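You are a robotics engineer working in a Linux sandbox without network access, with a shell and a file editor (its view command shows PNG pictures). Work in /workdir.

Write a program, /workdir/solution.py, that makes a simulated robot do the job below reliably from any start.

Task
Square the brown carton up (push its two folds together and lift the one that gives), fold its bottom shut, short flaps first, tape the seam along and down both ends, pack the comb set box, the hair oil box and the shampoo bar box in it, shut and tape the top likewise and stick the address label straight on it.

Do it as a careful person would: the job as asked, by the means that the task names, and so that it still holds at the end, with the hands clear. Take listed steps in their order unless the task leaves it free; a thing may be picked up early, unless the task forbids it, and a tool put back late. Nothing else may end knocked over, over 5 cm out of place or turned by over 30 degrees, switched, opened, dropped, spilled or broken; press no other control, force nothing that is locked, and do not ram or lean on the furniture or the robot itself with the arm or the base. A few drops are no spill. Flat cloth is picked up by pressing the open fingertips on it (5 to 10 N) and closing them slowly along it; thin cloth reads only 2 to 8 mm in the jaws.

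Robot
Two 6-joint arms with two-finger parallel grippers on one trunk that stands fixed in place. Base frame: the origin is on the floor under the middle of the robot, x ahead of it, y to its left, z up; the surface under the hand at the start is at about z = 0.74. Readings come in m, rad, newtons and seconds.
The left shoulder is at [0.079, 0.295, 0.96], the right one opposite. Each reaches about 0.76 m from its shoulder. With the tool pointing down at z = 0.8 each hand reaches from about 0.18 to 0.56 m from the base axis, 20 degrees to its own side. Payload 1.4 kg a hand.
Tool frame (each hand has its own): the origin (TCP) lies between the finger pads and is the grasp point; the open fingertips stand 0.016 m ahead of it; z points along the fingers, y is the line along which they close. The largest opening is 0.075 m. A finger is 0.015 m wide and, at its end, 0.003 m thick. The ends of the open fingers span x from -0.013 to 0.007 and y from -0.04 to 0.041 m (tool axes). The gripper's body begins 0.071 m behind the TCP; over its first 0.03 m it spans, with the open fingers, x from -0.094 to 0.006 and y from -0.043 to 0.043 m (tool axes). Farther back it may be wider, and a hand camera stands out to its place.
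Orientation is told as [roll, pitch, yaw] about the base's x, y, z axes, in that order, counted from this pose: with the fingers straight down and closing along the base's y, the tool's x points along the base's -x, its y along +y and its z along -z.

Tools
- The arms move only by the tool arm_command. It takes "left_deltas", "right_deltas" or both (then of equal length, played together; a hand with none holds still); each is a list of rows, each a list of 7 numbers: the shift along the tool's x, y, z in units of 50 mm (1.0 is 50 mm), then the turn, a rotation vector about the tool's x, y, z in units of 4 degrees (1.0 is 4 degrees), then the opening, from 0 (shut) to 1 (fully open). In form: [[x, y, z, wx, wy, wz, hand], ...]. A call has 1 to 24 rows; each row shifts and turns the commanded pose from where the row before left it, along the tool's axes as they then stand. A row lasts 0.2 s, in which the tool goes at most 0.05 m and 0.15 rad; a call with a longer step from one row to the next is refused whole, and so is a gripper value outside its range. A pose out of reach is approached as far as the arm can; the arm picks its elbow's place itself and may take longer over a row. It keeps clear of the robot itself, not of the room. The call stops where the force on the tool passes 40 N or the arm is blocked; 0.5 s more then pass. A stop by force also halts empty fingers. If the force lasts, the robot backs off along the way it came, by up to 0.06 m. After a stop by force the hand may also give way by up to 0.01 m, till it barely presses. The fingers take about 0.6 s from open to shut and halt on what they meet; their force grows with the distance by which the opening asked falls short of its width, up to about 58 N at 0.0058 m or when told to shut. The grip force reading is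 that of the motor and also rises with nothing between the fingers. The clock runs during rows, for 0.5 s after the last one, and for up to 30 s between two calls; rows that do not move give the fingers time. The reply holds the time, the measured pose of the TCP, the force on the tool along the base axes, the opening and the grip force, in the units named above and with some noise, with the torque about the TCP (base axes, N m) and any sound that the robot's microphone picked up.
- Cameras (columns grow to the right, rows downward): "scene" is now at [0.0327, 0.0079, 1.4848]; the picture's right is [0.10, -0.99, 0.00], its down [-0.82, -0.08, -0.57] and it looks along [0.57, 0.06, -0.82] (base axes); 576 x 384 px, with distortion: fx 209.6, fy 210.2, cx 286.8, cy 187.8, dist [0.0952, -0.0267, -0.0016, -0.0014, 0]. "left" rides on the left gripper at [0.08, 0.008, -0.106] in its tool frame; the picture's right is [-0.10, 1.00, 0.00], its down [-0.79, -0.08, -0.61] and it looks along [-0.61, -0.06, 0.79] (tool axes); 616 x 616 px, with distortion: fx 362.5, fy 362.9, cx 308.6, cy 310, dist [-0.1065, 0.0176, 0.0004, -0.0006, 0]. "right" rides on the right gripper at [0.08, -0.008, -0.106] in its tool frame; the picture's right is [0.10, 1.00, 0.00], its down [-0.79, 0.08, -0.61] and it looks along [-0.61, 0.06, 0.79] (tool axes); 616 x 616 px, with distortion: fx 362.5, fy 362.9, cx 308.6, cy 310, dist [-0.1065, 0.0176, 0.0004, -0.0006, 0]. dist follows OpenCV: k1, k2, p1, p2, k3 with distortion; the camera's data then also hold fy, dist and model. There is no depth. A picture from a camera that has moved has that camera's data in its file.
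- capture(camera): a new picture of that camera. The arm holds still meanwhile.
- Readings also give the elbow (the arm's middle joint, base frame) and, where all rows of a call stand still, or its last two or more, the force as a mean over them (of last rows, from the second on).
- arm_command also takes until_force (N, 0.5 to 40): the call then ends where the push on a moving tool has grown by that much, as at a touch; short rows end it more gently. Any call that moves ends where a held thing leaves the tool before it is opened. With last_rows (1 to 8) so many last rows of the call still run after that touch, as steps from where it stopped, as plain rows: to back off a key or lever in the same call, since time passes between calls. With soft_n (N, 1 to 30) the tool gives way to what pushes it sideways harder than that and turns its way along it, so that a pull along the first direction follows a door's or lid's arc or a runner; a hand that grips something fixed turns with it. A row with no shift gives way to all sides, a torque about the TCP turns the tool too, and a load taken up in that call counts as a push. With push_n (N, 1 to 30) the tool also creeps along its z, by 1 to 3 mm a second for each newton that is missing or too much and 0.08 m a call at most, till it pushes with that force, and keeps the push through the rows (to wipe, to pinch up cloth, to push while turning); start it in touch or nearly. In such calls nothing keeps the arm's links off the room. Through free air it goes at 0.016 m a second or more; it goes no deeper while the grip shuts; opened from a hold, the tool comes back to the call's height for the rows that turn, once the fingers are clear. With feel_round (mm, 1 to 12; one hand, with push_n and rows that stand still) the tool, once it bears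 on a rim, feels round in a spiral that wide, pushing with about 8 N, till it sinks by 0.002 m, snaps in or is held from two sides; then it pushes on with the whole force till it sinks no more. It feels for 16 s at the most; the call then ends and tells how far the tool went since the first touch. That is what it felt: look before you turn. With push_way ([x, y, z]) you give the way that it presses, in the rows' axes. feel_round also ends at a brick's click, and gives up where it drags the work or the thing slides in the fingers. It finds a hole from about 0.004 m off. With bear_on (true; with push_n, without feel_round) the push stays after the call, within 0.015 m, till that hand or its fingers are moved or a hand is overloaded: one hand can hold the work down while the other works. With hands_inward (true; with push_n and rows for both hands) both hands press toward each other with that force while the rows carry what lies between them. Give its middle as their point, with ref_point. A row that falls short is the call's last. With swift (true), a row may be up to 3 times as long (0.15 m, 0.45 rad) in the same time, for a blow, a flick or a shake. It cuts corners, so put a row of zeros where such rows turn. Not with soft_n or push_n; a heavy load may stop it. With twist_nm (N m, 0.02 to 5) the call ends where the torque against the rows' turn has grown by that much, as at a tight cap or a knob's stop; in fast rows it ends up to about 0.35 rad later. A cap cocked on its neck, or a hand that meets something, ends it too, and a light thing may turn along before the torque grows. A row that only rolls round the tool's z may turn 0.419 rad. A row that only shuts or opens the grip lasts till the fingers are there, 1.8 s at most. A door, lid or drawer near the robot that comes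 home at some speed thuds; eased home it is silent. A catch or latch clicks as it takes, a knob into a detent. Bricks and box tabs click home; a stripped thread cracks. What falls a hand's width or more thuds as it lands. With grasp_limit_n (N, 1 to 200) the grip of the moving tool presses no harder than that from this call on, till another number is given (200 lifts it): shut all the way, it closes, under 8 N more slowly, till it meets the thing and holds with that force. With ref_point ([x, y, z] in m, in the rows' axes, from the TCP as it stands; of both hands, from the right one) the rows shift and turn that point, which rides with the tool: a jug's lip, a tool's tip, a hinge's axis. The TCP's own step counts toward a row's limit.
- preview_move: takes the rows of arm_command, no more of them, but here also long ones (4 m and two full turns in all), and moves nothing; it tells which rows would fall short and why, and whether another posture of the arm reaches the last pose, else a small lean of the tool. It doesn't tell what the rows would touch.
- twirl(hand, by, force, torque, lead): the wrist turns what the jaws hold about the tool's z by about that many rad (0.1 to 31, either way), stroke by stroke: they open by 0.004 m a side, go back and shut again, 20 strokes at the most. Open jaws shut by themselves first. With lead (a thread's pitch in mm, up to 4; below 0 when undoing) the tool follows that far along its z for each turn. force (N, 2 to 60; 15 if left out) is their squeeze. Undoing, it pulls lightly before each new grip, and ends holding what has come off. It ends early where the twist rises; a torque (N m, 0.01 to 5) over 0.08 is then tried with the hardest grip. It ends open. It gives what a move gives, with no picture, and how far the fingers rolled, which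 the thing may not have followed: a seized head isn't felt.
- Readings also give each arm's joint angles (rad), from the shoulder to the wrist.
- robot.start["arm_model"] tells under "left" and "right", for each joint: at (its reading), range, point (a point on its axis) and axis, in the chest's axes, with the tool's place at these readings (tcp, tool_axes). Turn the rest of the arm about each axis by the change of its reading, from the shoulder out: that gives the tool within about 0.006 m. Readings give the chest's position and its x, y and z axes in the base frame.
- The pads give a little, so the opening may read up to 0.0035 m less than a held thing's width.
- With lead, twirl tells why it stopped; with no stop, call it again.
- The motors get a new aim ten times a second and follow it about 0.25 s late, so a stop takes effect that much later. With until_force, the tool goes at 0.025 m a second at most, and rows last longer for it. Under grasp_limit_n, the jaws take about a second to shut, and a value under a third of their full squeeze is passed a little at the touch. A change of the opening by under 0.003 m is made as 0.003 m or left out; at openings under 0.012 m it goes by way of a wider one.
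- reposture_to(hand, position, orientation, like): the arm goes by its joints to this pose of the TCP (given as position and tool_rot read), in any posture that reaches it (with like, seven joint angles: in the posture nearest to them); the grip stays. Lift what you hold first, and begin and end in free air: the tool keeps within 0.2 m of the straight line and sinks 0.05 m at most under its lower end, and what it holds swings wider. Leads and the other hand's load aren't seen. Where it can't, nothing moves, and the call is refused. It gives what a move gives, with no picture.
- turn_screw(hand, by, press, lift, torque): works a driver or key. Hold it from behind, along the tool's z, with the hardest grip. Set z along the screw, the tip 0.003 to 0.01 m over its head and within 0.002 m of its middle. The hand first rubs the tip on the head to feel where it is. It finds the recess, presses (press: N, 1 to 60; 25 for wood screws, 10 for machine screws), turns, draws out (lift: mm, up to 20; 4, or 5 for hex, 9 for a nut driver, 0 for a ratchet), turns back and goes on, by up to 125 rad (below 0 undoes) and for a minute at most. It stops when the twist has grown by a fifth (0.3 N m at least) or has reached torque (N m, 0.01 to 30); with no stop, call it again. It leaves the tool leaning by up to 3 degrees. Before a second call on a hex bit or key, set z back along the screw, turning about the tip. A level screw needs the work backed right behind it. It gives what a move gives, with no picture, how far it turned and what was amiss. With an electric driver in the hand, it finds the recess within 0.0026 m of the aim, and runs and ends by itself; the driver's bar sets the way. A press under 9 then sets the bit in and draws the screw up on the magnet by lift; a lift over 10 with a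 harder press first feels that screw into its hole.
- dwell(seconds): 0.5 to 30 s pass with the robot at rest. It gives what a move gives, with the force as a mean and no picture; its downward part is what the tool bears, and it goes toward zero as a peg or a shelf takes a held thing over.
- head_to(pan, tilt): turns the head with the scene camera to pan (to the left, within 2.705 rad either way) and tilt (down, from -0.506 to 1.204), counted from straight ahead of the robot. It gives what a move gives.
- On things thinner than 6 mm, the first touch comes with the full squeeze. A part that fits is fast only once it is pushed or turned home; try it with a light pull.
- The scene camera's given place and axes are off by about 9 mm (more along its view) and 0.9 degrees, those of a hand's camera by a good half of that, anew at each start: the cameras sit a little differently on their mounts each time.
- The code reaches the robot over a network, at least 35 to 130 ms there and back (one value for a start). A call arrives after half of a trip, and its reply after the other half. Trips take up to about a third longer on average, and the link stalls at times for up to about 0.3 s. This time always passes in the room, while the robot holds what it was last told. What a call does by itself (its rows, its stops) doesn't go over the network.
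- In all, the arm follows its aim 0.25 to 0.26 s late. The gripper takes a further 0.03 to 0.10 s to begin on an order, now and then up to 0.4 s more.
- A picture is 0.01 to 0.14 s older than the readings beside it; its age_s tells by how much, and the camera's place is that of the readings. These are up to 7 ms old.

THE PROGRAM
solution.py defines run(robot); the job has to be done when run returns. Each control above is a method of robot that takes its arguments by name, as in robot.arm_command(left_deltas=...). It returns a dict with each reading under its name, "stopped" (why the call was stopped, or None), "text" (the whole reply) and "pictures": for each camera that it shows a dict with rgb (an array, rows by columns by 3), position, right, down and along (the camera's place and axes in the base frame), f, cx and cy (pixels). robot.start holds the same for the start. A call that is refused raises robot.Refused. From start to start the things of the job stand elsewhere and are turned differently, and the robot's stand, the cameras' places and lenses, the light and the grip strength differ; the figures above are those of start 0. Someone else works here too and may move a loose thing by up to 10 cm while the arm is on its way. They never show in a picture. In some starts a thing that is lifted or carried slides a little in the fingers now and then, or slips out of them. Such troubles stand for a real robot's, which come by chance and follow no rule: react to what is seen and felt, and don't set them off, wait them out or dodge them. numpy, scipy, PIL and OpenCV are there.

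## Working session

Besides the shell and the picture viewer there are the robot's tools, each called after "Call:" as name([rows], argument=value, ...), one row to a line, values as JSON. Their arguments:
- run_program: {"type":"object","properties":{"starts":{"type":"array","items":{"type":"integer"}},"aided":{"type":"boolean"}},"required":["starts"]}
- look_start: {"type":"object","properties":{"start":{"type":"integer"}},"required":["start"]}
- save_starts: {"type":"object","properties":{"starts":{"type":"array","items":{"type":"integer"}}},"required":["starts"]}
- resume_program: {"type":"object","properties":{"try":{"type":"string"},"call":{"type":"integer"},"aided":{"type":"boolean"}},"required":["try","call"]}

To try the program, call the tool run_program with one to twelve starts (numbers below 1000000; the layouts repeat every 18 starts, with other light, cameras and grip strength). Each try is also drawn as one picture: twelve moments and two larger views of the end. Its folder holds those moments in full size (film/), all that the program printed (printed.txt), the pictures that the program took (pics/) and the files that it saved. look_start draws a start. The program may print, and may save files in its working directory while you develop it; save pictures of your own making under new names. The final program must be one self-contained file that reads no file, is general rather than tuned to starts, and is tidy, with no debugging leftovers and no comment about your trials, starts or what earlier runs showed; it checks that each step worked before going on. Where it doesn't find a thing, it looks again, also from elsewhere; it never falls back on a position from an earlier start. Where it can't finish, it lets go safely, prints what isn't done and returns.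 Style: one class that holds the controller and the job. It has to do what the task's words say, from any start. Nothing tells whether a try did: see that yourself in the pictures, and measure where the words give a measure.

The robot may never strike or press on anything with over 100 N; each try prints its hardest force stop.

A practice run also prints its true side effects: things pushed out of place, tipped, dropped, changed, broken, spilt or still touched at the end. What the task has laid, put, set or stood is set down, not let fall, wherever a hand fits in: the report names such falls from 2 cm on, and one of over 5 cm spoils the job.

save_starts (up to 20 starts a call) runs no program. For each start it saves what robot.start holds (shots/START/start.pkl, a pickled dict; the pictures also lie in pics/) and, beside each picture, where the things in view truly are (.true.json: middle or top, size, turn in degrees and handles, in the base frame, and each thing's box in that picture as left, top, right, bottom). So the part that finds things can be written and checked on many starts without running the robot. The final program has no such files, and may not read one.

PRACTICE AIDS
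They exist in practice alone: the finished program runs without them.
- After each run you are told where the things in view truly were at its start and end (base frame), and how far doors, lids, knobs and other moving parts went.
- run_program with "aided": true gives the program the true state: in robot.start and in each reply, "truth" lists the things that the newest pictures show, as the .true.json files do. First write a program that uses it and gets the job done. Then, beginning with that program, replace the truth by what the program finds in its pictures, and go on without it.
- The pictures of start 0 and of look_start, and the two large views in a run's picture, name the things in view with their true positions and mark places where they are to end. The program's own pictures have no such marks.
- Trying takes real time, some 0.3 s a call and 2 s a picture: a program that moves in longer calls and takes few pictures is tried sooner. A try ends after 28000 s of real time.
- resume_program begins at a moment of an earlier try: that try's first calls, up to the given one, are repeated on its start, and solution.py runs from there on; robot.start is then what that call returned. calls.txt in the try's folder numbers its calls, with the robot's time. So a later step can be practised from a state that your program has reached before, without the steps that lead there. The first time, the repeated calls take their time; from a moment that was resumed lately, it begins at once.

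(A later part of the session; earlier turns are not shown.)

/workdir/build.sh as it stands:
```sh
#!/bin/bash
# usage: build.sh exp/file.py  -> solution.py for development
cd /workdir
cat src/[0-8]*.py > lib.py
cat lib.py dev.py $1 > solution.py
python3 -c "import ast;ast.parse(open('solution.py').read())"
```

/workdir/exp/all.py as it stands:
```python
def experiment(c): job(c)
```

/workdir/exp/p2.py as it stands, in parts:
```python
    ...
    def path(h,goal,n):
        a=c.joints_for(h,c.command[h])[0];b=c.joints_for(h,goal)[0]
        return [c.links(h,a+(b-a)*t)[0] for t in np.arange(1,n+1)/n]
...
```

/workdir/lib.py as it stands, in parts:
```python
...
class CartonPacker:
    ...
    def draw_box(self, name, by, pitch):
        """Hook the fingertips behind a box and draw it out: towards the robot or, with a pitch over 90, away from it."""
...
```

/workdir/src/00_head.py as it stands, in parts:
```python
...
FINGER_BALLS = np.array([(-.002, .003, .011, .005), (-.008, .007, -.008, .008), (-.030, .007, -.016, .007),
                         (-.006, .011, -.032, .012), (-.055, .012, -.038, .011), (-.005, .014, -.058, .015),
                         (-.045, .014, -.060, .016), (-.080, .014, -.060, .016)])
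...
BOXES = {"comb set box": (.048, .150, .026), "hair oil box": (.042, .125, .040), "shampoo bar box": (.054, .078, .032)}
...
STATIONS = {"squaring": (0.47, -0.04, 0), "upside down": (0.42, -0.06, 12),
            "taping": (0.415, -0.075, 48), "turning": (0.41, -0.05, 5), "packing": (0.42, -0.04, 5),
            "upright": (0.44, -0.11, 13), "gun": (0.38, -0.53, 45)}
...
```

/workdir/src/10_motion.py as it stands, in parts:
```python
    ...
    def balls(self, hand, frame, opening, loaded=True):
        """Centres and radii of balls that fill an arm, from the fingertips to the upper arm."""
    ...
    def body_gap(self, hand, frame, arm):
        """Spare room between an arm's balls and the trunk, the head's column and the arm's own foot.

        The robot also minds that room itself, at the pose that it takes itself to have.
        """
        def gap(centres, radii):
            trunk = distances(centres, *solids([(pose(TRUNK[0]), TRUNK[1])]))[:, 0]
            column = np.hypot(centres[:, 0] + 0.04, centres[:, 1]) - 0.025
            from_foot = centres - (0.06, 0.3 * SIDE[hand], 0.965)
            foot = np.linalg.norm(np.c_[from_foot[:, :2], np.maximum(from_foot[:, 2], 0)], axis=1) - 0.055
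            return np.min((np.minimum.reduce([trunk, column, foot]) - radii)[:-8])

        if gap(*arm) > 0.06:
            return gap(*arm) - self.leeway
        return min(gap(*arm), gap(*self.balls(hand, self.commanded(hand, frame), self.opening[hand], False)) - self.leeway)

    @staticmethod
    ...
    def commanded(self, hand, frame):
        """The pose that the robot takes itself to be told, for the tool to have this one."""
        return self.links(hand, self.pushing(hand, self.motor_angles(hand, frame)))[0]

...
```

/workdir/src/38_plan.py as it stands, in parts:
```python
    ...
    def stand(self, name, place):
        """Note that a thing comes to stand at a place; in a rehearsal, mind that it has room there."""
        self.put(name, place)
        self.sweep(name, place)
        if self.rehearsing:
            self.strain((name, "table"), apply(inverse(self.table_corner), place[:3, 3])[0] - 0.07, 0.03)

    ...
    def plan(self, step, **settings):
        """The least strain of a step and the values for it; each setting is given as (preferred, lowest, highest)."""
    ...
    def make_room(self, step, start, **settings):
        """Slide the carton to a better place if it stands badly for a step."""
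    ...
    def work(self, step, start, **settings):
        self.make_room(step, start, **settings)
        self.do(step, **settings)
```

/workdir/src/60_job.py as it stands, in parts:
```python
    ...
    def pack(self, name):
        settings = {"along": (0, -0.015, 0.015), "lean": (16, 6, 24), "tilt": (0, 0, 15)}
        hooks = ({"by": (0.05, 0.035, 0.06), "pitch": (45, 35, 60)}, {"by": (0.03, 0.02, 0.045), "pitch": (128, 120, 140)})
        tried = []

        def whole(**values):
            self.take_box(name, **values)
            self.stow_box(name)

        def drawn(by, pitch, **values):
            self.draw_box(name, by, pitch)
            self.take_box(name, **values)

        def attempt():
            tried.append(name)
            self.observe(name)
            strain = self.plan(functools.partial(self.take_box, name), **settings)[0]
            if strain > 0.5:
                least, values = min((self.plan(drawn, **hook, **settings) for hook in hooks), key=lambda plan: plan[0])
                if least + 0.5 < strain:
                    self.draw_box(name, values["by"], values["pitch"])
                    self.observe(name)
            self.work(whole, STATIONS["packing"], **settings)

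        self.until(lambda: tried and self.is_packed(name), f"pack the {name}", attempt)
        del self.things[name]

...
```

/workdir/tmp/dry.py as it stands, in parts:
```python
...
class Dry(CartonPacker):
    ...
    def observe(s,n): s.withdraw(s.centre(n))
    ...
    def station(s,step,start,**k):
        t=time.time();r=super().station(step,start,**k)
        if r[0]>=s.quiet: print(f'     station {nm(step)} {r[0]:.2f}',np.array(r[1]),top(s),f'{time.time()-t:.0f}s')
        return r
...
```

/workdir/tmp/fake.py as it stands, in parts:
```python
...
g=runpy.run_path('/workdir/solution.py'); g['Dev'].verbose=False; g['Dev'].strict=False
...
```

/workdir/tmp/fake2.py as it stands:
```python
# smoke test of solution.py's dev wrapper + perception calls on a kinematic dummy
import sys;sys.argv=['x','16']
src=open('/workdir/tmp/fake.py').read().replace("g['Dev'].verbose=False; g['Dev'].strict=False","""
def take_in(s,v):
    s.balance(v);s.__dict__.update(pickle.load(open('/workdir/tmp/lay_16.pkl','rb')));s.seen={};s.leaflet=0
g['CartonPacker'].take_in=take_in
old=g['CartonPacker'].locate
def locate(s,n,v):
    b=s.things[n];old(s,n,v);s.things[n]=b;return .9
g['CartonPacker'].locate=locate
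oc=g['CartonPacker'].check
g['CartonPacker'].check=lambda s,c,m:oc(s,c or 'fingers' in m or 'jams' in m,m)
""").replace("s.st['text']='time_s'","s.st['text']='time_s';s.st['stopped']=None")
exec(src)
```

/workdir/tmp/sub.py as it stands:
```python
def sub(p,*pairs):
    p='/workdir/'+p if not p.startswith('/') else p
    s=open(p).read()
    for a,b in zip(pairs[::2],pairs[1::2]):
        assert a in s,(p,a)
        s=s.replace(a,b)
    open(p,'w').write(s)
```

```bash
cd /workdir; tail -6 tmp/dry_a.txt | cut -c1-200; python3 - <<'E'
import sys;sys.path.insert(0,'tmp')
from sub import sub
sub('src/38_plan.py','''[0] - 0.07, 0.03)''','''[0] - 0.06 * (name not in BOXES) - 0.01, 0.03)''')
sub('src/10_motion.py','''        return min(gap(*arm), gap(*self.balls(hand, self.commanded(hand, frame), self.opening[hand], False)) - self.leeway)
''','''        centres, radii = self.balls(hand, self.commanded(hand, frame), self.opening[hand], False)
        return min(gap(*arm), gap(centres, radii + self.leeway - 0.009 * (np.arange(len(radii)) < 2 * len(FINGER_BALLS))))
''')
sub('src/60_job.py','''            strain = self.plan(functools.partial(self.take_box, name), **settings)[0]
            if strain > 0.5:
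                least, values = min((self.plan(drawn, **hook, **settings) for hook in hooks), key=lambda plan: plan[0])
                if least + 0.5 < strain:
                    self.draw_box(name, values["by"], values["pitch"])
                    self.observe(name)
''','''            direct = self.station(functools.partial(self.take_box, name), start, **settings)[0]
            if direct > 0.5:
                strains = [self.station(drawn, start, **hook, **settings)[0] for hook in hooks]
                if min(strains) + 0.5 < direct:
                    hook = hooks[np.argmin(strains)]
                    self.make_room(drawn, start, **hook, **settings)
                    values = self.plan(drawn, **hook, **settings)[1]
                    self.draw_box(name, values["by"], values["pitch"])
                    self.observe(name)
''','''            self.work(whole, STATIONS["packing"], **settings)
''','''            self.work(whole, start, **settings)
''','''        tried = []
''','''        start, tried = STATIONS["packing"], []
''')
E
./build.sh exp/all.py; timeout 500 python3 -u tmp/dry.py 13,10 9 | cut -c1-250 | grep -v open_up
```

```text
   slide [ 0.497 -0.141  3.077]
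   slide [ 0.436 -0.091 43.226]
   113s
LAYOUT 16 [ 0.433 -0.042  8.101] gun [  0.448  -0.447 -10.793]
   turn [ 0.346 -0.495 36.025]
   slide [  0.477  -0.098 -25.164]
LAYOUT 13 [ 0.3   -0.061 -1.381] gun [ 0.324 -0.432 -1.757]
   turn [ 0.388 -0.453 37.042]
   slide_flat 2.38 {'x': 0.443, 'y': -0.042, 'yaw': -10.0, 'along': 0.056, 'tilt': 10.0, 'lean': 11.0} right-gun=2.3@slide_flat+18 5s
   slide [ 0.416 -0.084 45.273]
     station take_box('comb set box',) 5.40 [ 0.423 -0.043  3.417] left-hair oil box=2.8@take_box+12 left-body=2.6@take_box+12 2s
     station drawn 32.43 [ 0.422 -0.039  6.709] left-body=30.4@draw_box+11 comb set box-table=2.0@draw_box+13 3s
     station drawn 3.95 [ 0.423 -0.057  5.085] left-hair oil box=3.0@take_box+12 left-body=0.9@take_box+12 4s
     station drawn 3.95 [ 0.423 -0.057  5.085] left-hair oil box=3.0@take_box+12 left-body=0.9@take_box+12 4s
     station whole 3.88 [ 0.432 -0.043  6.303] left-hair oil box=2.9@take_box+12 left-body=0.9@take_box+12 2s
   slide [ 0.431 -0.044  6.533]
   whole 3.86 {'along': -0.015, 'lean': 20.0, 'tilt': 12.0} left-hair oil box=3.0@take_box+12 left-body=0.9@take_box+12 1s
   75s
LAYOUT 10 [ 0.333 -0.    -5.075] gun [ 0.378 -0.396 26.747]
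   turn [ 0.334 -0.489 35.835]
     station whole 1.07 [ 0.446 -0.041 -8.703] carton-leaflet=0.8@stand_up+10 left-body=0.2@press+1 9s
   slide [ 0.443 -0.039 -7.73 ]
   slide [ 0.425 -0.098 46.216]
     station take_box('hair oil box',) 1.46 [ 0.417 -0.038  6.761] left-reach=1.5@take_box+12 1s
     station drawn 22.28 [ 0.414 -0.037  5.69 ] left-reach=22.3@draw_box+12 3s
     station drawn 0.84 [ 0.417 -0.036  4.262] left-reach=0.8@take_box+12 3s
     station whole 0.86 [ 0.414 -0.013 -1.724] left-reach=0.9@take_box+12 2s
   slide [ 0.414 -0.013 -1.724]
   whole 0.84 {'along': -0.015, 'lean': 6.0, 'tilt': 12.0} left-reach=0.8@take_box+12 0s
   67s
```

```bash
cd /workdir; pkill -f dry.py; tail -3 tmp/dry_a.txt | cut -c1-200;  timeout -s INT 100 python3 -u tmp/dry.py 16 3 2>&1 | cut -c1-250 | tail -20 & timeout 300 python3 -u tmp/dry.py 7 9 | cut -c1-250; wait
```

```text
   slide [ 0.481 -0.127  4.034]
   slide [ 0.446 -0.087 45.833]
   73s
LAYOUT 7 [ 0.482 -0.048 -4.194] gun [ 0.518 -0.421 -5.025]
   turn [ 0.429 -0.532 43.516]
   slide [ 0.544 -0.096  9.111]
   slide [ 0.419 -0.076 46.033]
     station take_box('shampoo bar box',) 1.75 [ 0.416 -0.042  6.167] left-label=1.7@take_box+14 2s
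     station drawn 1645.94 [ 0.423 -0.037  4.371] left-reach=1642.1@draw_box+8 left-label=1.9@take_box+12 left-feeder=1.6@take_box+12 shampoo bar box-feeder=0.3@draw_box+13 2s
   slide [ 0.416 -0.109  6.344]
   29s
LAYOUT 16 [ 0.433 -0.042  8.101] gun [  0.448  -0.447 -10.793]
   turn [ 0.346 -0.495 36.025]
   slide [  0.477  -0.098 -25.164]
   33s
```

```bash
cd /workdir; python3 - <<'E'
import sys;sys.path.insert(0,'tmp')
from sub import sub
sub('src/60_job.py','if direct > 0.5:','if direct > 0.7:','min(strains) + 0.5 < direct','min(strains) + 0.7 < direct')
sub('tmp/fake2.py',"s.seen={};s.leaflet=0","s.seen={};s.leaflet=0;s.last_seen={n:(s.stance,x) for n,x in s.things.items()}","oc=g","""op=g['CartonPacker'].is_packed;ot=g['CartonPacker'].tape_is_on
g['CartonPacker'].is_packed=lambda s,n:op(s,n) or True
g['CartonPacker'].tape_is_on=lambda s:ot(s) or True
oc=g""","'fingers' in m or 'jams' in m","'fingers' in m or 'jams' in m or 'roller' in m")
E
./build.sh exp/all.py; timeout 560 python3 tmp/fake2.py 2>&1 | tail -5; grep -v "\.#" log.txt | grep -v "SEE\|glance" | cut -c1-200 | tail -50
```

```text
(no output)
```

```bash
cd /workdir; tail -12 tmp/fake.py; find . -name log.txt -mmin -20 | head; grep -v "\.#" tmp/log.txt | grep -v "SEE\|glance" | cut -c1-200 | tail -50
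```

```text
    def arm_command(s,**k):
        s.st=dict(s.st)
        for h in('left','right'):
            R0=np.diag([-1.,1,-1]);p=np.array(s.st[h+'_position']);R=Ro.from_euler('xyz',s.st[h+'_tool_rot']).as_matrix()@R0
            for r in k.get(h+'_deltas',[]):
                p=p+R@np.array(r[:3])*.05; R=R@Ro.from_rotvec(np.radians(np.array(r[3:6])*4)).as_matrix(); s.st[h+'_gripper_width']=r[6]*.075
            s.st[h+'_position']=list(p); s.st[h+'_tool_rot']=list(Ro.from_matrix(R@R0).as_euler('xyz'))
        return s.st
    def capture(s,camera): return dict(stopped=None,text='',pictures={camera:s.start['pictures'][camera]})
    def __getattr__(s,n): return lambda **k:s.st
g=runpy.run_path('/workdir/solution.py'); g['Dev'].verbose=False; g['Dev'].strict=False
g['run'](Fake(int(sys.argv[1]) if len(sys.argv)>1 else 0))
./runs/075_start13/log.txtgrep: tmp/log.txt: No such file or directory
```

```bash
cd /workdir; head -12 tmp/fake.py; ls -la log.txt /tmp/log.txt /tmp/*/log.txt 2>/dev/null
```

```text
# dry run of solution.py against a kinematic dummy, to catch unreachable poses and typos
import sys,pickle,runpy,numpy as np,os
from scipy.spatial.transform import Rotation as Ro
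os.makedirs('/tmp/fake',exist_ok=True); os.chdir('/tmp/fake')
class Fake:
    Refused=Exception
    def __init__(s,n):
        s.start=pickle.load(open(f'/workdir/shots/{n}/start.pkl','rb')); import glob,json; s.start['truth']=[t for f in glob.glob(f'/workdir/shots/{n}/pics/*.true.json') for t in json.load(open(f))['things']]; s.st=dict(s.start); s.st['text']='time_s'
    def arm_command(s,**k):
        s.st=dict(s.st)
        for h in('left','right'):
            R0=np.diag([-1.,1,-1]);p=np.array(s.st[h+'_position']);R=Ro.from_euler('xyz',s.st[h+'_tool_rot']).as_matrix()@R0
-rw-r--r-- 1 agent agent 10576 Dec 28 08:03 /tmp/fake/log.txt
-rw-r--r-- 1 agent agent     0 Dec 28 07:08 log.txt
```

```bash
cd /workdir; grep -v "\.#" /tmp/fake/log.txt | grep -v "SEE\|glance" | cut -c1-200 | tail -40
```

```text
{} 0 ['feeder', 'table', 'wall', 'leaflet', 'cloth 4']
=== MARK 0 at call 61 t=0 cpu=1
 DO #67 turn 0.00 x=0.346 y=-0.495 yaw=36 lean=5.36 
=== MARK 1 at call 92 t=0 cpu=2
 DO #98 slide_flat 0.06 x=0.477 y=-0.0983 yaw=-25.2 along=-0.06 tilt=10 lean=12.2 
 DO #115 open_up(133,) 0.10 along=-0.0187 tilt=25.1 lean=29.6 pitch=48.1 swing=14.6 
Trouble in trying to square the carton up: the lower layer is not under the finger.
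 DO #149 open_up(133,) 0.10 along=-0.0187 tilt=25.1 lean=29.6 pitch=48.1 swing=14.6 
Trouble in trying to square the carton up: the lower layer is not under the finger.
 DO #183 open_up(133,) 0.10 along=-0.0187 tilt=25.1 lean=29.6 pitch=48.1 swing=14.6 
Trouble in trying to square the carton up: the lower layer is not under the finger.
 DO #217 open_up(133,) 0.10 along=-0.0187 tilt=25.1 lean=29.6 pitch=48.1 swing=14.6 
Trouble in trying to square the carton up: the lower layer is not under the finger.
 DO #251 open_up(133,) 0.10 along=-0.0187 tilt=25.1 lean=29.6 pitch=48.1 swing=14.6 
Trouble in trying to square the carton up: the lower layer is not under the finger.
FAILED could not square the carton up
```

```bash
cd /workdir; python3 - <<'E'
import sys;sys.path.insert(0,'tmp')
from sub import sub
sub('tmp/fake2.py',"oc=g['CartonPacker'].check","""pl=g['CartonPacker'].pin_lip
def pin(s,lip):
    if s.rehearsing: return pl(s,lip)
    try: pl(s,lip)
    except g['Failed']: pass
g['CartonPacker'].pin_lip=pin
oc=g['CartonPacker'].check""")
E
timeout 560 python3 tmp/fake2.py 2>&1 | tail -5;grep -v "\.#" /tmp/fake/log.txt | grep -v "SEE\|glance" | cut -c1-160 | tail -52
```

```text
{} 0 ['feeder', 'table', 'wall', 'leaflet', 'cloth 4']
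=== MARK 0 at call 61 t=0 cpu=1
 DO #67 turn 0.00 x=0.346 y=-0.495 yaw=36 lean=5.36 
=== MARK 1 at call 92 t=0 cpu=1
 DO #98 slide_flat 0.06 x=0.477 y=-0.0983 yaw=-25.2 along=-0.06 tilt=10 lean=12.2 
 DO #115 open_up(133,) 0.10 along=-0.0187 tilt=25.1 lean=29.6 pitch=48.1 swing=14.6 
=== MARK 2 at call 154 t=0 cpu=35
 DO #154 stand_up 0.00 x=0.42 y=-0.06 yaw=12 swing=30 
=== MARK 3 at call 175 t=0 cpu=36
 DO #175 bend_flap('left', 46) 0.00 along=0.01 tilt=28 
 DO #199 bend_flap('right', 46) 0.00 along=0.01 tilt=28 
 DO #223 shut_near 0.00 tilt=76 
 DO #258 shut_far 0.02 tilt=66.1 lean=16 
=== MARK 4 at call 290 t=0 cpu=43
 DO #290 slide_standing 0.00 x=0.418 y=-0.0926 yaw=44.7 left=0 right=60 
 DO #327 tape_seam 0.00 midway=-0.045 slope=89 
 DO #365 lay('right',) 0.00 x=0.346 y=-0.495 yaw=36 
  TAPE #391 p115 True . . . 1 1 0 1 2 5 -0 -6 -7 1 -16 -8 -1 -0 29
=== MARK 5 at call 391 t=0 cpu=51
 DO #391 turn_over 0.00 x=0.389 y=-0.0983 yaw=7.64 
=== MARK 6 at call 413 t=0 cpu=55
 DO #419 whole 0.00 along=-0.000596 lean=21.4 tilt=0 
  PACKED #451 comb set box 0.0
=== MARK 7 at call 451 t=0 cpu=57
 DO #457 whole 0.00 along=-0.00013 lean=20.3 tilt=0 
  PACKED #488 hair oil box 0.0
=== MARK 8 at call 488 t=0 cpu=59
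 DO #494 whole 0.01 along=0.00427 lean=20.1 tilt=0 
  PACKED #523 shampoo bar box 0.0
=== MARK 9 at call 523 t=0 cpu=61
 DO #523 slide_standing 0.00 x=0.466 y=-0.131 yaw=4.95 left=0 right=45 
 DO #542 bend_flap('left', 46) 0.00 along=0.01 tilt=28 
 DO #566 bend_flap('right', 46) 0.00 along=0.01 tilt=28 
 DO #590 shut_near 0.00 tilt=76 
 DO #626 shut_far 0.04 tilt=70 lean=15 
=== MARK 10 at call 658 t=0 cpu=94
 DO #658 slide_standing 0.00 x=0.436 y=-0.0996 yaw=44.5 left=-15.6 right=60 
 DO #695 tape_seam 0.00 midway=-0.045 slope=89 
 DO #733 lay('right',) 0.00 x=0.346 y=-0.495 yaw=36 
  TAPE #758 p209 True . . . 2 0 2 9 -2 7 13 4 -1 -2 -1 6 5 5 -2
=== MARK 11 at call 758 t=0 cpu=102
 DO #764 move_gun 0.00 x=0.448 y=-0.447 yaw=-10.8 lean=5 
=== MARK 12 at call 789 t=0 cpu=103
 DO #795 whole 0.00 pitch=25 swing=0 
=== MARK 13 at call 833 t=0 cpu=104
```

```bash
cd /workdir; (nohup python3 -u tmp/dry.py 4,17 > tmp/dry_a.txt 2>&1 &)
```

```text
(no output)
```

Call:
run_program(starts=[18,19,20,21,23,24,25,26,27,28,29,31], aided=true)

```text
start 18: the program ran to its end; ended at 605 s after 387 calls; force stops 0; side effects: none; picture: runs/076_start18/film.png
truly, at the start (base frame, m): brown carton middle [0.486, -0.035, 0.742], turned -89.0 degrees; comb set box middle [0.358, 0.193, 0.753], turned -91.0 degrees; brown carton inside top [0.441, -0.036, 0.828], turned -89.0 degrees; hair oil box middle [0.429, 0.188, 0.76], turned -95.0 degrees; shampoo bar box middle [0.516, 0.18, 0.756], turned -90.0 degrees; address label middle [0.606, 0.202, 0.815], turned -81.0 degrees; brown carton left bottom flap middle [0.395, -0.002, 0.749], turned to 0.0 degrees (shut 90.0, open 0.0); brown carton front bottom flap middle [0.392, -0.037, 0.742],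 turned to 0.0 degrees (shut 90.0, open 0.0); brown carton back bottom flap middle [0.396, -0.207, 0.752], turned to 0.0 degrees (shut 90.0, open 0.0); brown carton left wall middle [0.485, 0.0, 0.749], turned to 2.0 degrees (shut 90.0, open 0.0); brown carton right bottom flap middle [0.4, -0.242, 0.745], turned to -0.0 degrees (shut 90.0, open 0.0); label feeder middle [0.632, 0.206, 0.777], turned -81.0 degrees; brown carton back wall middle [0.489, -0.205, 0.752], turned to 178.0 degrees (shut 90.0, open 0.0); brown carton left top flap middle [0.575, 0.002, 0.749], turned to 0.0 degrees (shut 90.0, open 0.0); brown carton front top flap middle [0.58, -0.033, 0.742], turned to 0.0 degrees (shut 90.0, open 0.0); brown carton back top flap middle [0.583, -0.203, 0.752], turned to 0.0 degrees (shut 90.0, open 0.0)
truly, at the end (base frame, m): brown carton middle [0.349, -0.155, 0.876], turned -45.0 degrees; comb set box middle [0.358, 0.193, 0.753], turned -91.0 degrees; brown carton inside top [0.41, -0.093, 0.921], turned -45.0 degrees; hair oil box middle [0.429, 0.188, 0.76], turned -95.0 degrees; shampoo bar box middle [0.516, 0.18, 0.756], turned -90.0 degrees; address label middle [0.606, 0.202, 0.815], turned -81.0 degrees; red tape gun middle [0.48, -0.539, 0.769], turned 140.0 degrees; yellow t-shirt middle [0.555, -0.693, 0.769], its own corners (two of the hem, then the upper outer ends) [[0.47, -0.681, 0.742], [0.549, -0.666, 0.741], [0.569, -0.79, 0.741], [0.493, -0.613, 0.741]], the middle of its top edge [0.651, -0.743, 0.742], 19% lying open; brown carton left wall middle [0.326, -0.009, 0.876], turned to 87.7 degrees (shut 90.0, open 0.0); brown carton right wall middle [0.499, -0.182, 0.876], turned to 87.7 degrees (shut 90.0, open 0.0); brown carton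 left bottom flap middle [0.355, -0.041, 0.916], turned to 100.0 degrees (shut 90.0, open 0.0); brown carton right bottom flap middle [0.469, -0.15, 0.917], turned to 98.4 degrees (shut 90.0, open 0.0); brown carton right top flap middle [0.499, -0.182, 0.787], turned to 0.0 degrees (shut 90.0, open 0.0); brown carton left top flap middle [0.326, -0.009, 0.787], turned to -0.0 degrees (shut 90.0, open 0.0); brown carton front bottom flap middle [0.379, -0.124, 0.927], turned to 90.5 degrees (shut 90.0, open 0.0); brown carton back bottom flap middle [0.445, -0.067, 0.927], turned to 90.2 degrees (shut 90.0, open 0.0)
truly, parts that move: brown carton left bottom flap turns from 90 (shut) to 0 (open) degrees: 0 at the start, -0.6 to 164.8 on the way, 100 at the end; brown carton front bottom flap turns from 90 (shut) to 0 (open) degrees: 0 at the start, -1 to 90.8 on the way, 90.5 at the end; brown carton back bottom flap turns from 90 (shut) to 0 (open) degrees: 0 at the start, -10.1 to 90.2 on the way, 90.2 at the end; brown carton left wall turns from 90 (shut) to 0 (open) degrees: 2 at the start, 2 to 133.2 on the way, 87.7 at the end; brown carton right bottom flap turns from 90 (shut) to 0 (open) degrees: -0 at the start, -0.7 to 162.2 on the way, 98.4 at the end; brown carton back wall turns from 90 (shut) to 0 (open) degrees: 178 at the start, 46.8 to 178 on the way, 92.3 at the end; brown carton left top flap turns from 90 (shut) to 0 (open) degrees: 0 at the start, 0 to 0 on the way, -0 at the end; brown carton front top flap turns from 90 (shut) to 0 (open) degrees: 0 at the start, -9.7 to 2.2 on the way, 1.1 at the end

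start 19: the program ran to its end; ended at 1617 s after 1045 calls; force stops 0; side effects: none; picture: runs/076_start19/film.png
truly, at the start (base frame, m): brown carton middle [0.38, 0.006, 0.742], turned -87.0 degrees; comb set box middle [0.314, 0.233, 0.753], turned -89.0 degrees; brown carton inside top [0.335, 0.004, 0.828], turned -87.0 degrees; hair oil box middle [0.383, 0.217, 0.76], turned -86.0 degrees; shampoo bar box middle [0.467, 0.212, 0.756], turned -99.0 degrees; address label middle [0.554, 0.223, 0.815], turned -94.0 degrees; brown carton front bottom flap middle [0.286, 0.001, 0.742], turned to 0.0 degrees (shut 90.0, open 0.0); brown carton back bottom flap middle [0.295, -0.168, 0.752], turned to 0.0 degrees (shut 90.0, open 0.0); brown carton left bottom flap middle [0.288, 0.036, 0.749], turned to 0.0 degrees (shut 90.0, open 0.0); brown carton back wall middle [0.389, -0.164, 0.752], turned to 178.0 degrees (shut 90.0, open 0.0); brown carton left wall middle [0.378, 0.041, 0.749], turned to 2.0 degrees (shut 90.0, open 0.0); brown carton front top flap middle [0.474, 0.011, 0.742], turned to 0.0 degrees (shut 90.0, open 0.0); brown carton left top flap middle [0.468, 0.046, 0.749], turned to 0.0 degrees (shut 90.0, open 0.0); brown carton back top flap middle [0.482, -0.159, 0.752], turned to 0.0 degrees (shut 90.0, open 0.0); label feeder middle [0.58, 0.221, 0.777], turned -94.0 degrees; red tape gun middle [0.443, -0.355, 0.769], turned 2.0 degrees
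truly, at the end (base frame, m): brown carton middle [0.493, -0.049, 0.792], turned -46.0 degrees; address label middle [0.554, 0.223, 0.815], turned -94.0 degrees; brown carton back top flap middle [0.404, -0.144, 0.843], turned to 90.2 degrees (shut 90.0, open 0.0); brown carton back wall middle [0.372, -0.173, 0.792], turned to 92.3 degrees (shut 90.0, open 0.0); brown carton left top flap middle [0.379, -0.053, 0.833], turned to 98.5 degrees (shut 90.0, open 0.0); brown carton right top flap middle [0.486, -0.169, 0.839], turned to 90.0 degrees (shut 90.0, open 0.0); brown carton front top flap middle [0.462, -0.079, 0.843], turned to 90.0 degrees (shut 90.0, open 0.0); brown carton back bottom flap middle [0.404, -0.144, 0.742], turned to 90.0 degrees (shut 90.0, open 0.0); brown carton left wall middle [0.349, -0.023, 0.792], turned to 87.7 degrees (shut 90.0, open 0.0); red tape gun middle [0.368, -0.501, 0.769], turned 32.0 degrees; brown carton right wall middle [0.517, -0.199, 0.792], turned to 87.7 degrees (shut 90.0, open 0.0); label feeder middle [0.58, 0.221, 0.777], turned -94.0 degrees
truly, parts that move: brown carton front bottom flap turns from 90 (shut) to 0 (open) degrees: 0 at the start, -1.1 to 90.7 on the way, 90 at the end; brown carton back bottom flap turns from 90 (shut) to 0 (open) degrees: 0 at the start, -11.1 to 90.2 on the way, 90 at the end; brown carton left bottom flap turns from 90 (shut) to 0 (open) degrees: 0 at the start, -0.1 to 164.8 on the way, 89.7 at the end; brown carton back wall turns from 90 (shut) to 0 (open) degrees: 178 at the start, 47.4 to 178 on the way, 92.3 at the end; brown carton left wall turns from 90 (shut) to 0 (open) degrees: 2 at the start, 2 to 132.6 on the way, 87.7 at the end; brown carton front top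 flap turns from 90 (shut) to 0 (open) degrees: 0 at the start, -6.4 to 90 on the way, 90 at the end; brown carton left top flap turns from 90 (shut) to 0 (open) degrees: 0 at the start, -1.1 to 162.5 on the way, 98.5 at the end; brown carton back top flap turns from 90 (shut) to 0 (open) degrees: 0 at the start, -1.1 to 90.3 on the way, 90.2 at the end

start 20: the program ran to its end; ended at 1208 s after 791 calls; force stops 0; side effects: none; picture: runs/076_start20/film.png
truly, at the start (base frame, m): brown carton middle [0.424, -0.039, 0.742], turned -78.0 degrees; comb set box middle [0.336, 0.202, 0.753], turned -88.0 degrees; brown carton inside top [0.38, -0.048, 0.828], turned -78.0 degrees; hair oil box middle [0.43, 0.223, 0.76], turned -88.0 degrees; shampoo bar box middle [0.511, 0.222, 0.756], turned -78.0 degrees; address label middle [0.595, 0.255, 0.815], turned -91.0 degrees; brown carton left bottom flap middle [0.328, -0.023, 0.749], turned to 0.0 degrees (shut 90.0, open 0.0); brown carton front bottom flap middle [0.332, -0.058, 0.742], turned to 0.0 degrees (shut 90.0, open 0.0); brown carton left wall middle [0.416, -0.005, 0.749], turned to 2.0 degrees (shut 90.0, open 0.0); brown carton back bottom flap middle [0.367, -0.225, 0.752], turned to 0.0 degrees (shut 90.0, open 0.0); brown carton back wall middle [0.459, -0.205, 0.752], turned to 178.0 degrees (shut 90.0, open 0.0); brown carton left top flap middle [0.504, 0.014, 0.749], turned to 0.0 degrees (shut 90.0, open 0.0); brown carton front top flap middle [0.515, -0.019, 0.742], turned to 0.0 degrees (shut 90.0, open 0.0); label feeder middle [0.621, 0.254, 0.777], turned -91.0 degrees; brown carton back top flap middle [0.551, -0.185, 0.752], turned to 0.0 degrees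 (shut 90.0, open 0.0); red tape gun middle [0.463, -0.389, 0.769], turned 5.0 degrees
truly, at the end (base frame, m): brown carton middle [0.43, -0.214, 0.792], turned -101.0 degrees; comb set box middle [0.395, -0.246, 0.76], turned -103.0 degrees; address label middle [0.595, 0.255, 0.815], turned -91.0 degrees; brown carton back top flap middle [0.292, -0.193, 0.869], turned to 53.3 degrees (shut 90.0, open 0.0); brown carton right top flap middle [0.327, -0.277, 0.84], turned to 88.9 degrees (shut 90.0, open 0.0); brown carton front top flap middle [0.399, -0.208, 0.873], turned to 46.0 degrees (shut 90.0, open 0.0); brown carton right wall middle [0.32, -0.319, 0.792], turned to 87.8 degrees (shut 90.0, open 0.0); brown carton back wall middle [0.258, -0.186, 0.792], turned to 92.2 degrees (shut 90.0, open 0.0); brown carton left top flap middle [0.361, -0.122, 0.833], turned to 98.8 degrees (shut 90.0, open 0.0); brown carton right bottom flap middle [0.327, -0.277, 0.745], turned to 89.7 degrees (shut 90.0, open 0.0); brown carton left wall middle [0.368, -0.08, 0.792], turned to 87.8 degrees (shut 90.0, open 0.0); red tape gun middle [0.418, -0.484, 0.769], turned 42.0 degrees
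truly, parts that move: brown carton left bottom flap turns from 90 (shut) to 0 (open) degrees: 0 at the start, 0 to 164.1 on the way, 89.7 at the end; brown carton front bottom flap turns from 90 (shut) to 0 (open) degrees: 0 at the start, 0 to 90.7 on the way, 90 at the end; brown carton left wall turns from 90 (shut) to 0 (open) degrees: 2 at the start, 2 to 133.5 on the way, 87.8 at the end; brown carton back bottom flap turns from 90 (shut) to 0 (open) degrees: 0 at the start, -9 to 90.2 on the way, 90 at the end; brown carton back wall turns from 90 (shut) to 0 (open) degrees: 178 at the start, 46.5 to 178 on the way, 92.2 at the end; brown carton left top flap turns from 90 (shut) to 0 (open) degrees: 0 at the start, -0.9 to 162.8 on the way, 98.8 at the end; brown carton front top flap turns from 90 (shut) to 0 (open) degrees: 0 at the start, -3 to 80.6 on the way, 46 at the end; brown carton back top flap turns from 90 (shut) to 0 (open) degrees: 0 at the start, -0.1 to 90.3 on the way, 53.3 at the end

start 21: the program ran to its end; ended at 1162 s after 766 calls; force stops 0; side effects: none; picture: runs/076_start21/film.png
truly, at the start (base frame, m): brown carton middle [0.501, -0.043, 0.742], turned -104.0 degrees; comb set box middle [0.345, 0.205, 0.753], turned -90.0 degrees; brown carton inside top [0.457, -0.032, 0.828], turned -104.0 degrees; hair oil box middle [0.412, 0.267, 0.76], turned -85.0 degrees; shampoo bar box middle [0.505, 0.205, 0.756], turned -90.0 degrees; address label middle [0.599, 0.205, 0.815], turned -90.0 degrees; brown carton front bottom flap middle [0.41, -0.02, 0.742], turned to 0.0 degrees (shut 90.0, open 0.0); brown carton left bottom flap middle [0.422, 0.013, 0.749], turned to 0.0 degrees (shut 90.0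, open 0.0); brown carton back bottom flap middle [0.368, -0.185, 0.752], turned to 0.0 degrees (shut 90.0, open 0.0); brown carton right bottom flap middle [0.364, -0.22, 0.745], turned to -0.0 degrees (shut 90.0, open 0.0); brown carton left wall middle [0.509, -0.008, 0.749], turned to 2.0 degrees (shut 90.0, open 0.0); brown carton back wall middle [0.459, -0.207, 0.752], turned to 178.0 degrees (shut 90.0, open 0.0); label feeder middle [0.625, 0.205, 0.777], turned -90.0 degrees; brown carton left top flap middle [0.596, -0.03, 0.749], turned to 0.0 degrees (shut 90.0, open 0.0); brown carton front top flap middle [0.592, -0.065, 0.742], turned to 0.0 degrees (shut 90.0, open 0.0); brown carton back top flap middle [0.55, -0.23, 0.752], turned to 0.0 degrees (shut 90.0, open 0.0)
truly, at the end (base frame, m): brown carton middle [0.434, -0.212, 0.792], turned -102.0 degrees; comb set box middle [0.402, -0.239, 0.76], turned -102.0 degrees; address label middle [0.599, 0.205, 0.815], turned -90.0 degrees; brown carton back top flap middle [0.297, -0.19, 0.869], turned to 53.3 degrees (shut 90.0, open 0.0); brown carton right top flap middle [0.331, -0.275, 0.84], turned to 88.9 degrees (shut 90.0, open 0.0); brown carton front top flap middle [0.404, -0.206, 0.873], turned to 46.5 degrees (shut 90.0, open 0.0); brown carton right wall middle [0.324, -0.317, 0.792], turned to 87.8 degrees (shut 90.0, open 0.0); brown carton back wall middle [0.263, -0.183, 0.792], turned to 92.2 degrees (shut 90.0, open 0.0); brown carton left top flap middle [0.366, -0.121, 0.833], turned to 98.8 degrees (shut 90.0, open 0.0); brown carton right bottom flap middle [0.331, -0.275, 0.745], turned to 89.7 degrees (shut 90.0, open 0.0); brown carton left wall middle [0.373, -0.079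, 0.792], turned to 87.8 degrees (shut 90.0, open 0.0); red tape gun middle [0.391, -0.521, 0.769], turned 45.0 degrees
truly, parts that move: brown carton front bottom flap turns from 90 (shut) to 0 (open) degrees: 0 at the start, 0 to 90.8 on the way, 90 at the end; brown carton left bottom flap turns from 90 (shut) to 0 (open) degrees: 0 at the start, -1.5 to 163.8 on the way, 89.7 at the end; brown carton back bottom flap turns from 90 (shut) to 0 (open) degrees: 0 at the start, -11 to 90.2 on the way, 90 at the end; brown carton right bottom flap turns from 90 (shut) to 0 (open) degrees: -0 at the start, -0 to 163.8 on the way, 89.7 at the end; brown carton left wall turns from 90 (shut) to 0 (open) degrees: 2 at the start, 2 to 134.4 on the way, 87.8 at the end; brown carton back wall turns from 90 (shut) to 0 (open) degrees: 178 at the start, 45.6 to 178 on the way, 92.2 at the end; brown carton left top flap turns from 90 (shut) to 0 (open) degrees: 0 at the start, -1.3 to 162.7 on the way, 98.8 at the end; brown carton front top flap turns from 90 (shut) to 0 (open) degrees: 0 at the start, -2.4 to 81.6 on the way, 46.5 at the end

start 23: the program ran to its end; ended at 1662 s after 1118 calls; force stops 0; side effects: none; picture: runs/076_start23/film.png
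truly, at the start (base frame, m): brown carton middle [0.456, -0.07, 0.742], turned -98.0 degrees; comb set box middle [0.304, 0.163, 0.753], turned -94.0 degrees; brown carton inside top [0.411, -0.064, 0.828], turned -98.0 degrees; hair oil box middle [0.377, 0.196, 0.76], turned -88.0 degrees; shampoo bar box middle [0.443, 0.161, 0.756], turned -89.0 degrees; address label middle [0.56, 0.176, 0.815], turned -100.0 degrees; brown carton back bottom flap middle [0.339, -0.225, 0.752], turned to 0.0 degrees (shut 90.0, open 0.0); brown carton front bottom flap middle [0.363, -0.057, 0.742], turned to 0.0 degrees (shut 90.0, open 0.0); brown carton left bottom flap middle [0.371, -0.022, 0.749], turned to 0.0 degrees (shut 90.0, open 0.0); brown carton back wall middle [0.432, -0.238, 0.752], turned to 178.0 degrees (shut 90.0, open 0.0); brown carton left wall middle [0.46, -0.035, 0.749], turned to 2.0 degrees (shut 90.0, open 0.0); brown carton back top flap middle [0.525, -0.251, 0.752], turned to 0.0 degrees (shut 90.0, open 0.0); brown carton front top flap middle [0.548, -0.083, 0.742], turned to 0.0 degrees (shut 90.0, open 0.0); brown carton left top flap middle [0.55, -0.048, 0.749], turned to 0.0 degrees (shut 90.0, open 0.0); label feeder middle [0.586, 0.172, 0.777], turned -100.0 degrees; red tape gun middle [0.443, -0.434, 0.769], turned 7.0 degrees
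truly, at the end (base frame, m): brown carton middle [0.495, -0.002, 0.792], turned -43.0 degrees; address label middle [0.56, 0.176, 0.815], turned -100.0 degrees; brown carton right wall middle [0.528, -0.151, 0.792], turned to 87.7 degrees (shut 90.0, open 0.0); brown carton right top flap middle [0.495, -0.122, 0.839], turned to 90.0 degrees (shut 90.0, open 0.0); red tape gun middle [0.365, -0.524, 0.769], turned 44.0 degrees; brown carton right bottom flap middle [0.495, -0.122, 0.745], turned to 89.7 degrees (shut 90.0, open 0.0); brown carton back top flap middle [0.411, -0.102, 0.843], turned to 90.3 degrees (shut 90.0, open 0.0); brown carton back wall middle [0.382, -0.134, 0.792], turned to 92.3 degrees (shut 90.0, open 0.0); carton leaflet middle [0.828, -0.263, 0.873], turned -72.0 degrees; brown carton back bottom flap middle [0.411, -0.102, 0.742], turned to 90.0 degrees (shut 90.0, open 0.0); brown carton front top flap middle [0.466, -0.033, 0.843], turned to 90.3 degrees (shut 90.0, open 0.0); yellow t-shirt middle [0.503, -0.685, 0.775], its own corners (two of the hem, then the upper outer ends) [[0.423, -0.679, 0.742], [0.502, -0.659, 0.741], [0.52, -0.783, 0.741], [0.443, -0.612, 0.743]], the middle of its top edge [0.596, -0.737, 0.742], 18% lying open; brown carton left wall middle [0.349, 0.015, 0.792], turned to 87.7 degrees (shut 90.0, open 0.0); brown carton left top flap middle [0.382, -0.013, 0.833], turned to 98.1 degrees (shut 90.0, open 0.0)
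truly, parts that move: brown carton back bottom flap turns from 90 (shut) to 0 (open) degrees: 0 at the start, -10 to 90.2 on the way, 90 at the end; brown carton front bottom flap turns from 90 (shut) to 0 (open) degrees: 0 at the start, -0.7 to 90.8 on the way, 90 at the end; brown carton left bottom flap turns from 90 (shut) to 0 (open) degrees: 0 at the start, -0.8 to 163 on the way, 89.7 at the end; brown carton back wall turns from 90 (shut) to 0 (open) degrees: 178 at the start, 45.6 to 178 on the way, 92.3 at the end; brown carton left wall turns from 90 (shut) to 0 (open) degrees: 2 at the start, 2 to 134.4 on the way, 87.7 at the end; brown carton back top flap turns from 90 (shut) to 0 (open) degrees: 0 at the start, 0 to 90.3 on the way, 90.3 at the end; brown carton front top flap turns from 90 (shut) to 0 (open) degrees: 0 at the start, -0.2 to 90.3 on the way, 90.3 at the end; brown carton left top flap turns from 90 (shut) to 0 (open) degrees: 0 at the start, 0 to 161.9 on the way, 98.1 at the end

start 24: the program ran to its end; ended at 1800 s after 1215 calls; force stops 0; side effects: none; picture: runs/076_start24/film.png
truly, at the start (base frame, m): brown carton middle [0.488, 0.012, 0.742], turned -82.0 degrees; comb set box middle [0.367, 0.275, 0.753], turned 96.0 degrees; brown carton inside top [0.444, 0.006, 0.828], turned -82.0 degrees; hair oil box middle [0.482, 0.244, 0.76], turned -81.0 degrees; shampoo bar box middle [0.56, 0.229, 0.756], turned -95.0 degrees; address label middle [0.661, 0.266, 0.815], turned -104.0 degrees; brown carton left bottom flap middle [0.394, 0.034, 0.749], turned to 0.0 degrees (shut 90.0, open 0.0); brown carton front bottom flap middle [0.395, -0.001, 0.742], turned to 0.0 degrees (shut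 90.0, open 0.0); brown carton back bottom flap middle [0.419, -0.17, 0.752], turned to 0.0 degrees (shut 90.0, open 0.0); brown carton left wall middle [0.483, 0.047, 0.749], turned to 2.0 degrees (shut 90.0, open 0.0); brown carton back wall middle [0.512, -0.156, 0.752], turned to 178.0 degrees (shut 90.0, open 0.0); brown carton left top flap middle [0.572, 0.059, 0.749], turned to 0.0 degrees (shut 90.0, open 0.0); brown carton front top flap middle [0.581, 0.025, 0.742], turned to 0.0 degrees (shut 90.0, open 0.0); brown carton back top flap middle [0.605, -0.143, 0.752], turned to 0.0 degrees (shut 90.0, open 0.0); label feeder middle [0.686, 0.26, 0.777], turned -104.0 degrees
truly, at the end (base frame, m): brown carton middle [0.511, -0.012, 0.792], turned -44.0 degrees; address label middle [0.661, 0.266, 0.815], turned -104.0 degrees; brown carton back top flap middle [0.425, -0.11, 0.843], turned to 90.3 degrees (shut 90.0, open 0.0); brown carton back wall middle [0.395, -0.141, 0.792], turned to 92.3 degrees (shut 90.0, open 0.0); brown carton left top flap middle [0.397, -0.02, 0.833], turned to 98.2 degrees (shut 90.0, open 0.0); brown carton left wall middle [0.365, 0.008, 0.792], turned to 87.7 degrees (shut 90.0, open 0.0); brown carton right top flap middle [0.508, -0.132, 0.839], turned to 90.0 degrees (shut 90.0, open 0.0); brown carton back bottom flap middle [0.425, -0.11, 0.742], turned to 90.0 degrees (shut 90.0, open 0.0); brown carton front top flap middle [0.481, -0.043, 0.843], turned to 90.3 degrees (shut 90.0, open 0.0); red tape gun middle [0.411, -0.491, 0.769], turned 40.0 degrees; brown carton right wall middle [0.54, -0.161, 0.792], turned to 87.7 degrees (shut 90.0, open 0.0)
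truly, parts that move: brown carton left bottom flap turns from 90 (shut) to 0 (open) degrees: 0 at the start, 0 to 165.2 on the way, 89.7 at the end; brown carton front bottom flap turns from 90 (shut) to 0 (open) degrees: 0 at the start, -0.9 to 90.7 on the way, 90.1 at the end; brown carton back bottom flap turns from 90 (shut) to 0 (open) degrees: 0 at the start, -9.3 to 90.5 on the way, 90 at the end; brown carton left wall turns from 90 (shut) to 0 (open) degrees: 2 at the start, 2 to 133.9 on the way, 87.7 at the end; brown carton back wall turns from 90 (shut) to 0 (open) degrees: 178 at the start, 46.1 to 178 on the way, 92.3 at the end; brown carton left top flap turns from 90 (shut) to 0 (open) degrees: 0 at the start, -0.4 to 162.1 on the way, 98.2 at the end; brown carton front top flap turns from 90 (shut) to 0 (open) degrees: 0 at the start, -3.8 to 90.3 on the way, 90.3 at the end; brown carton back top flap turns from 90 (shut) to 0 (open) degrees: 0 at the start, -0.3 to 90.3 on the way, 90.3 at the end

start 25: the program ran to its end; ended at 1014 s after 687 calls; force stops 0; side effects: gift comb on the floor; gift comb broken; gift comb was dropped, not set down; comb set box was let fall 99 cm into its place; picture: runs/076_start25/film.png
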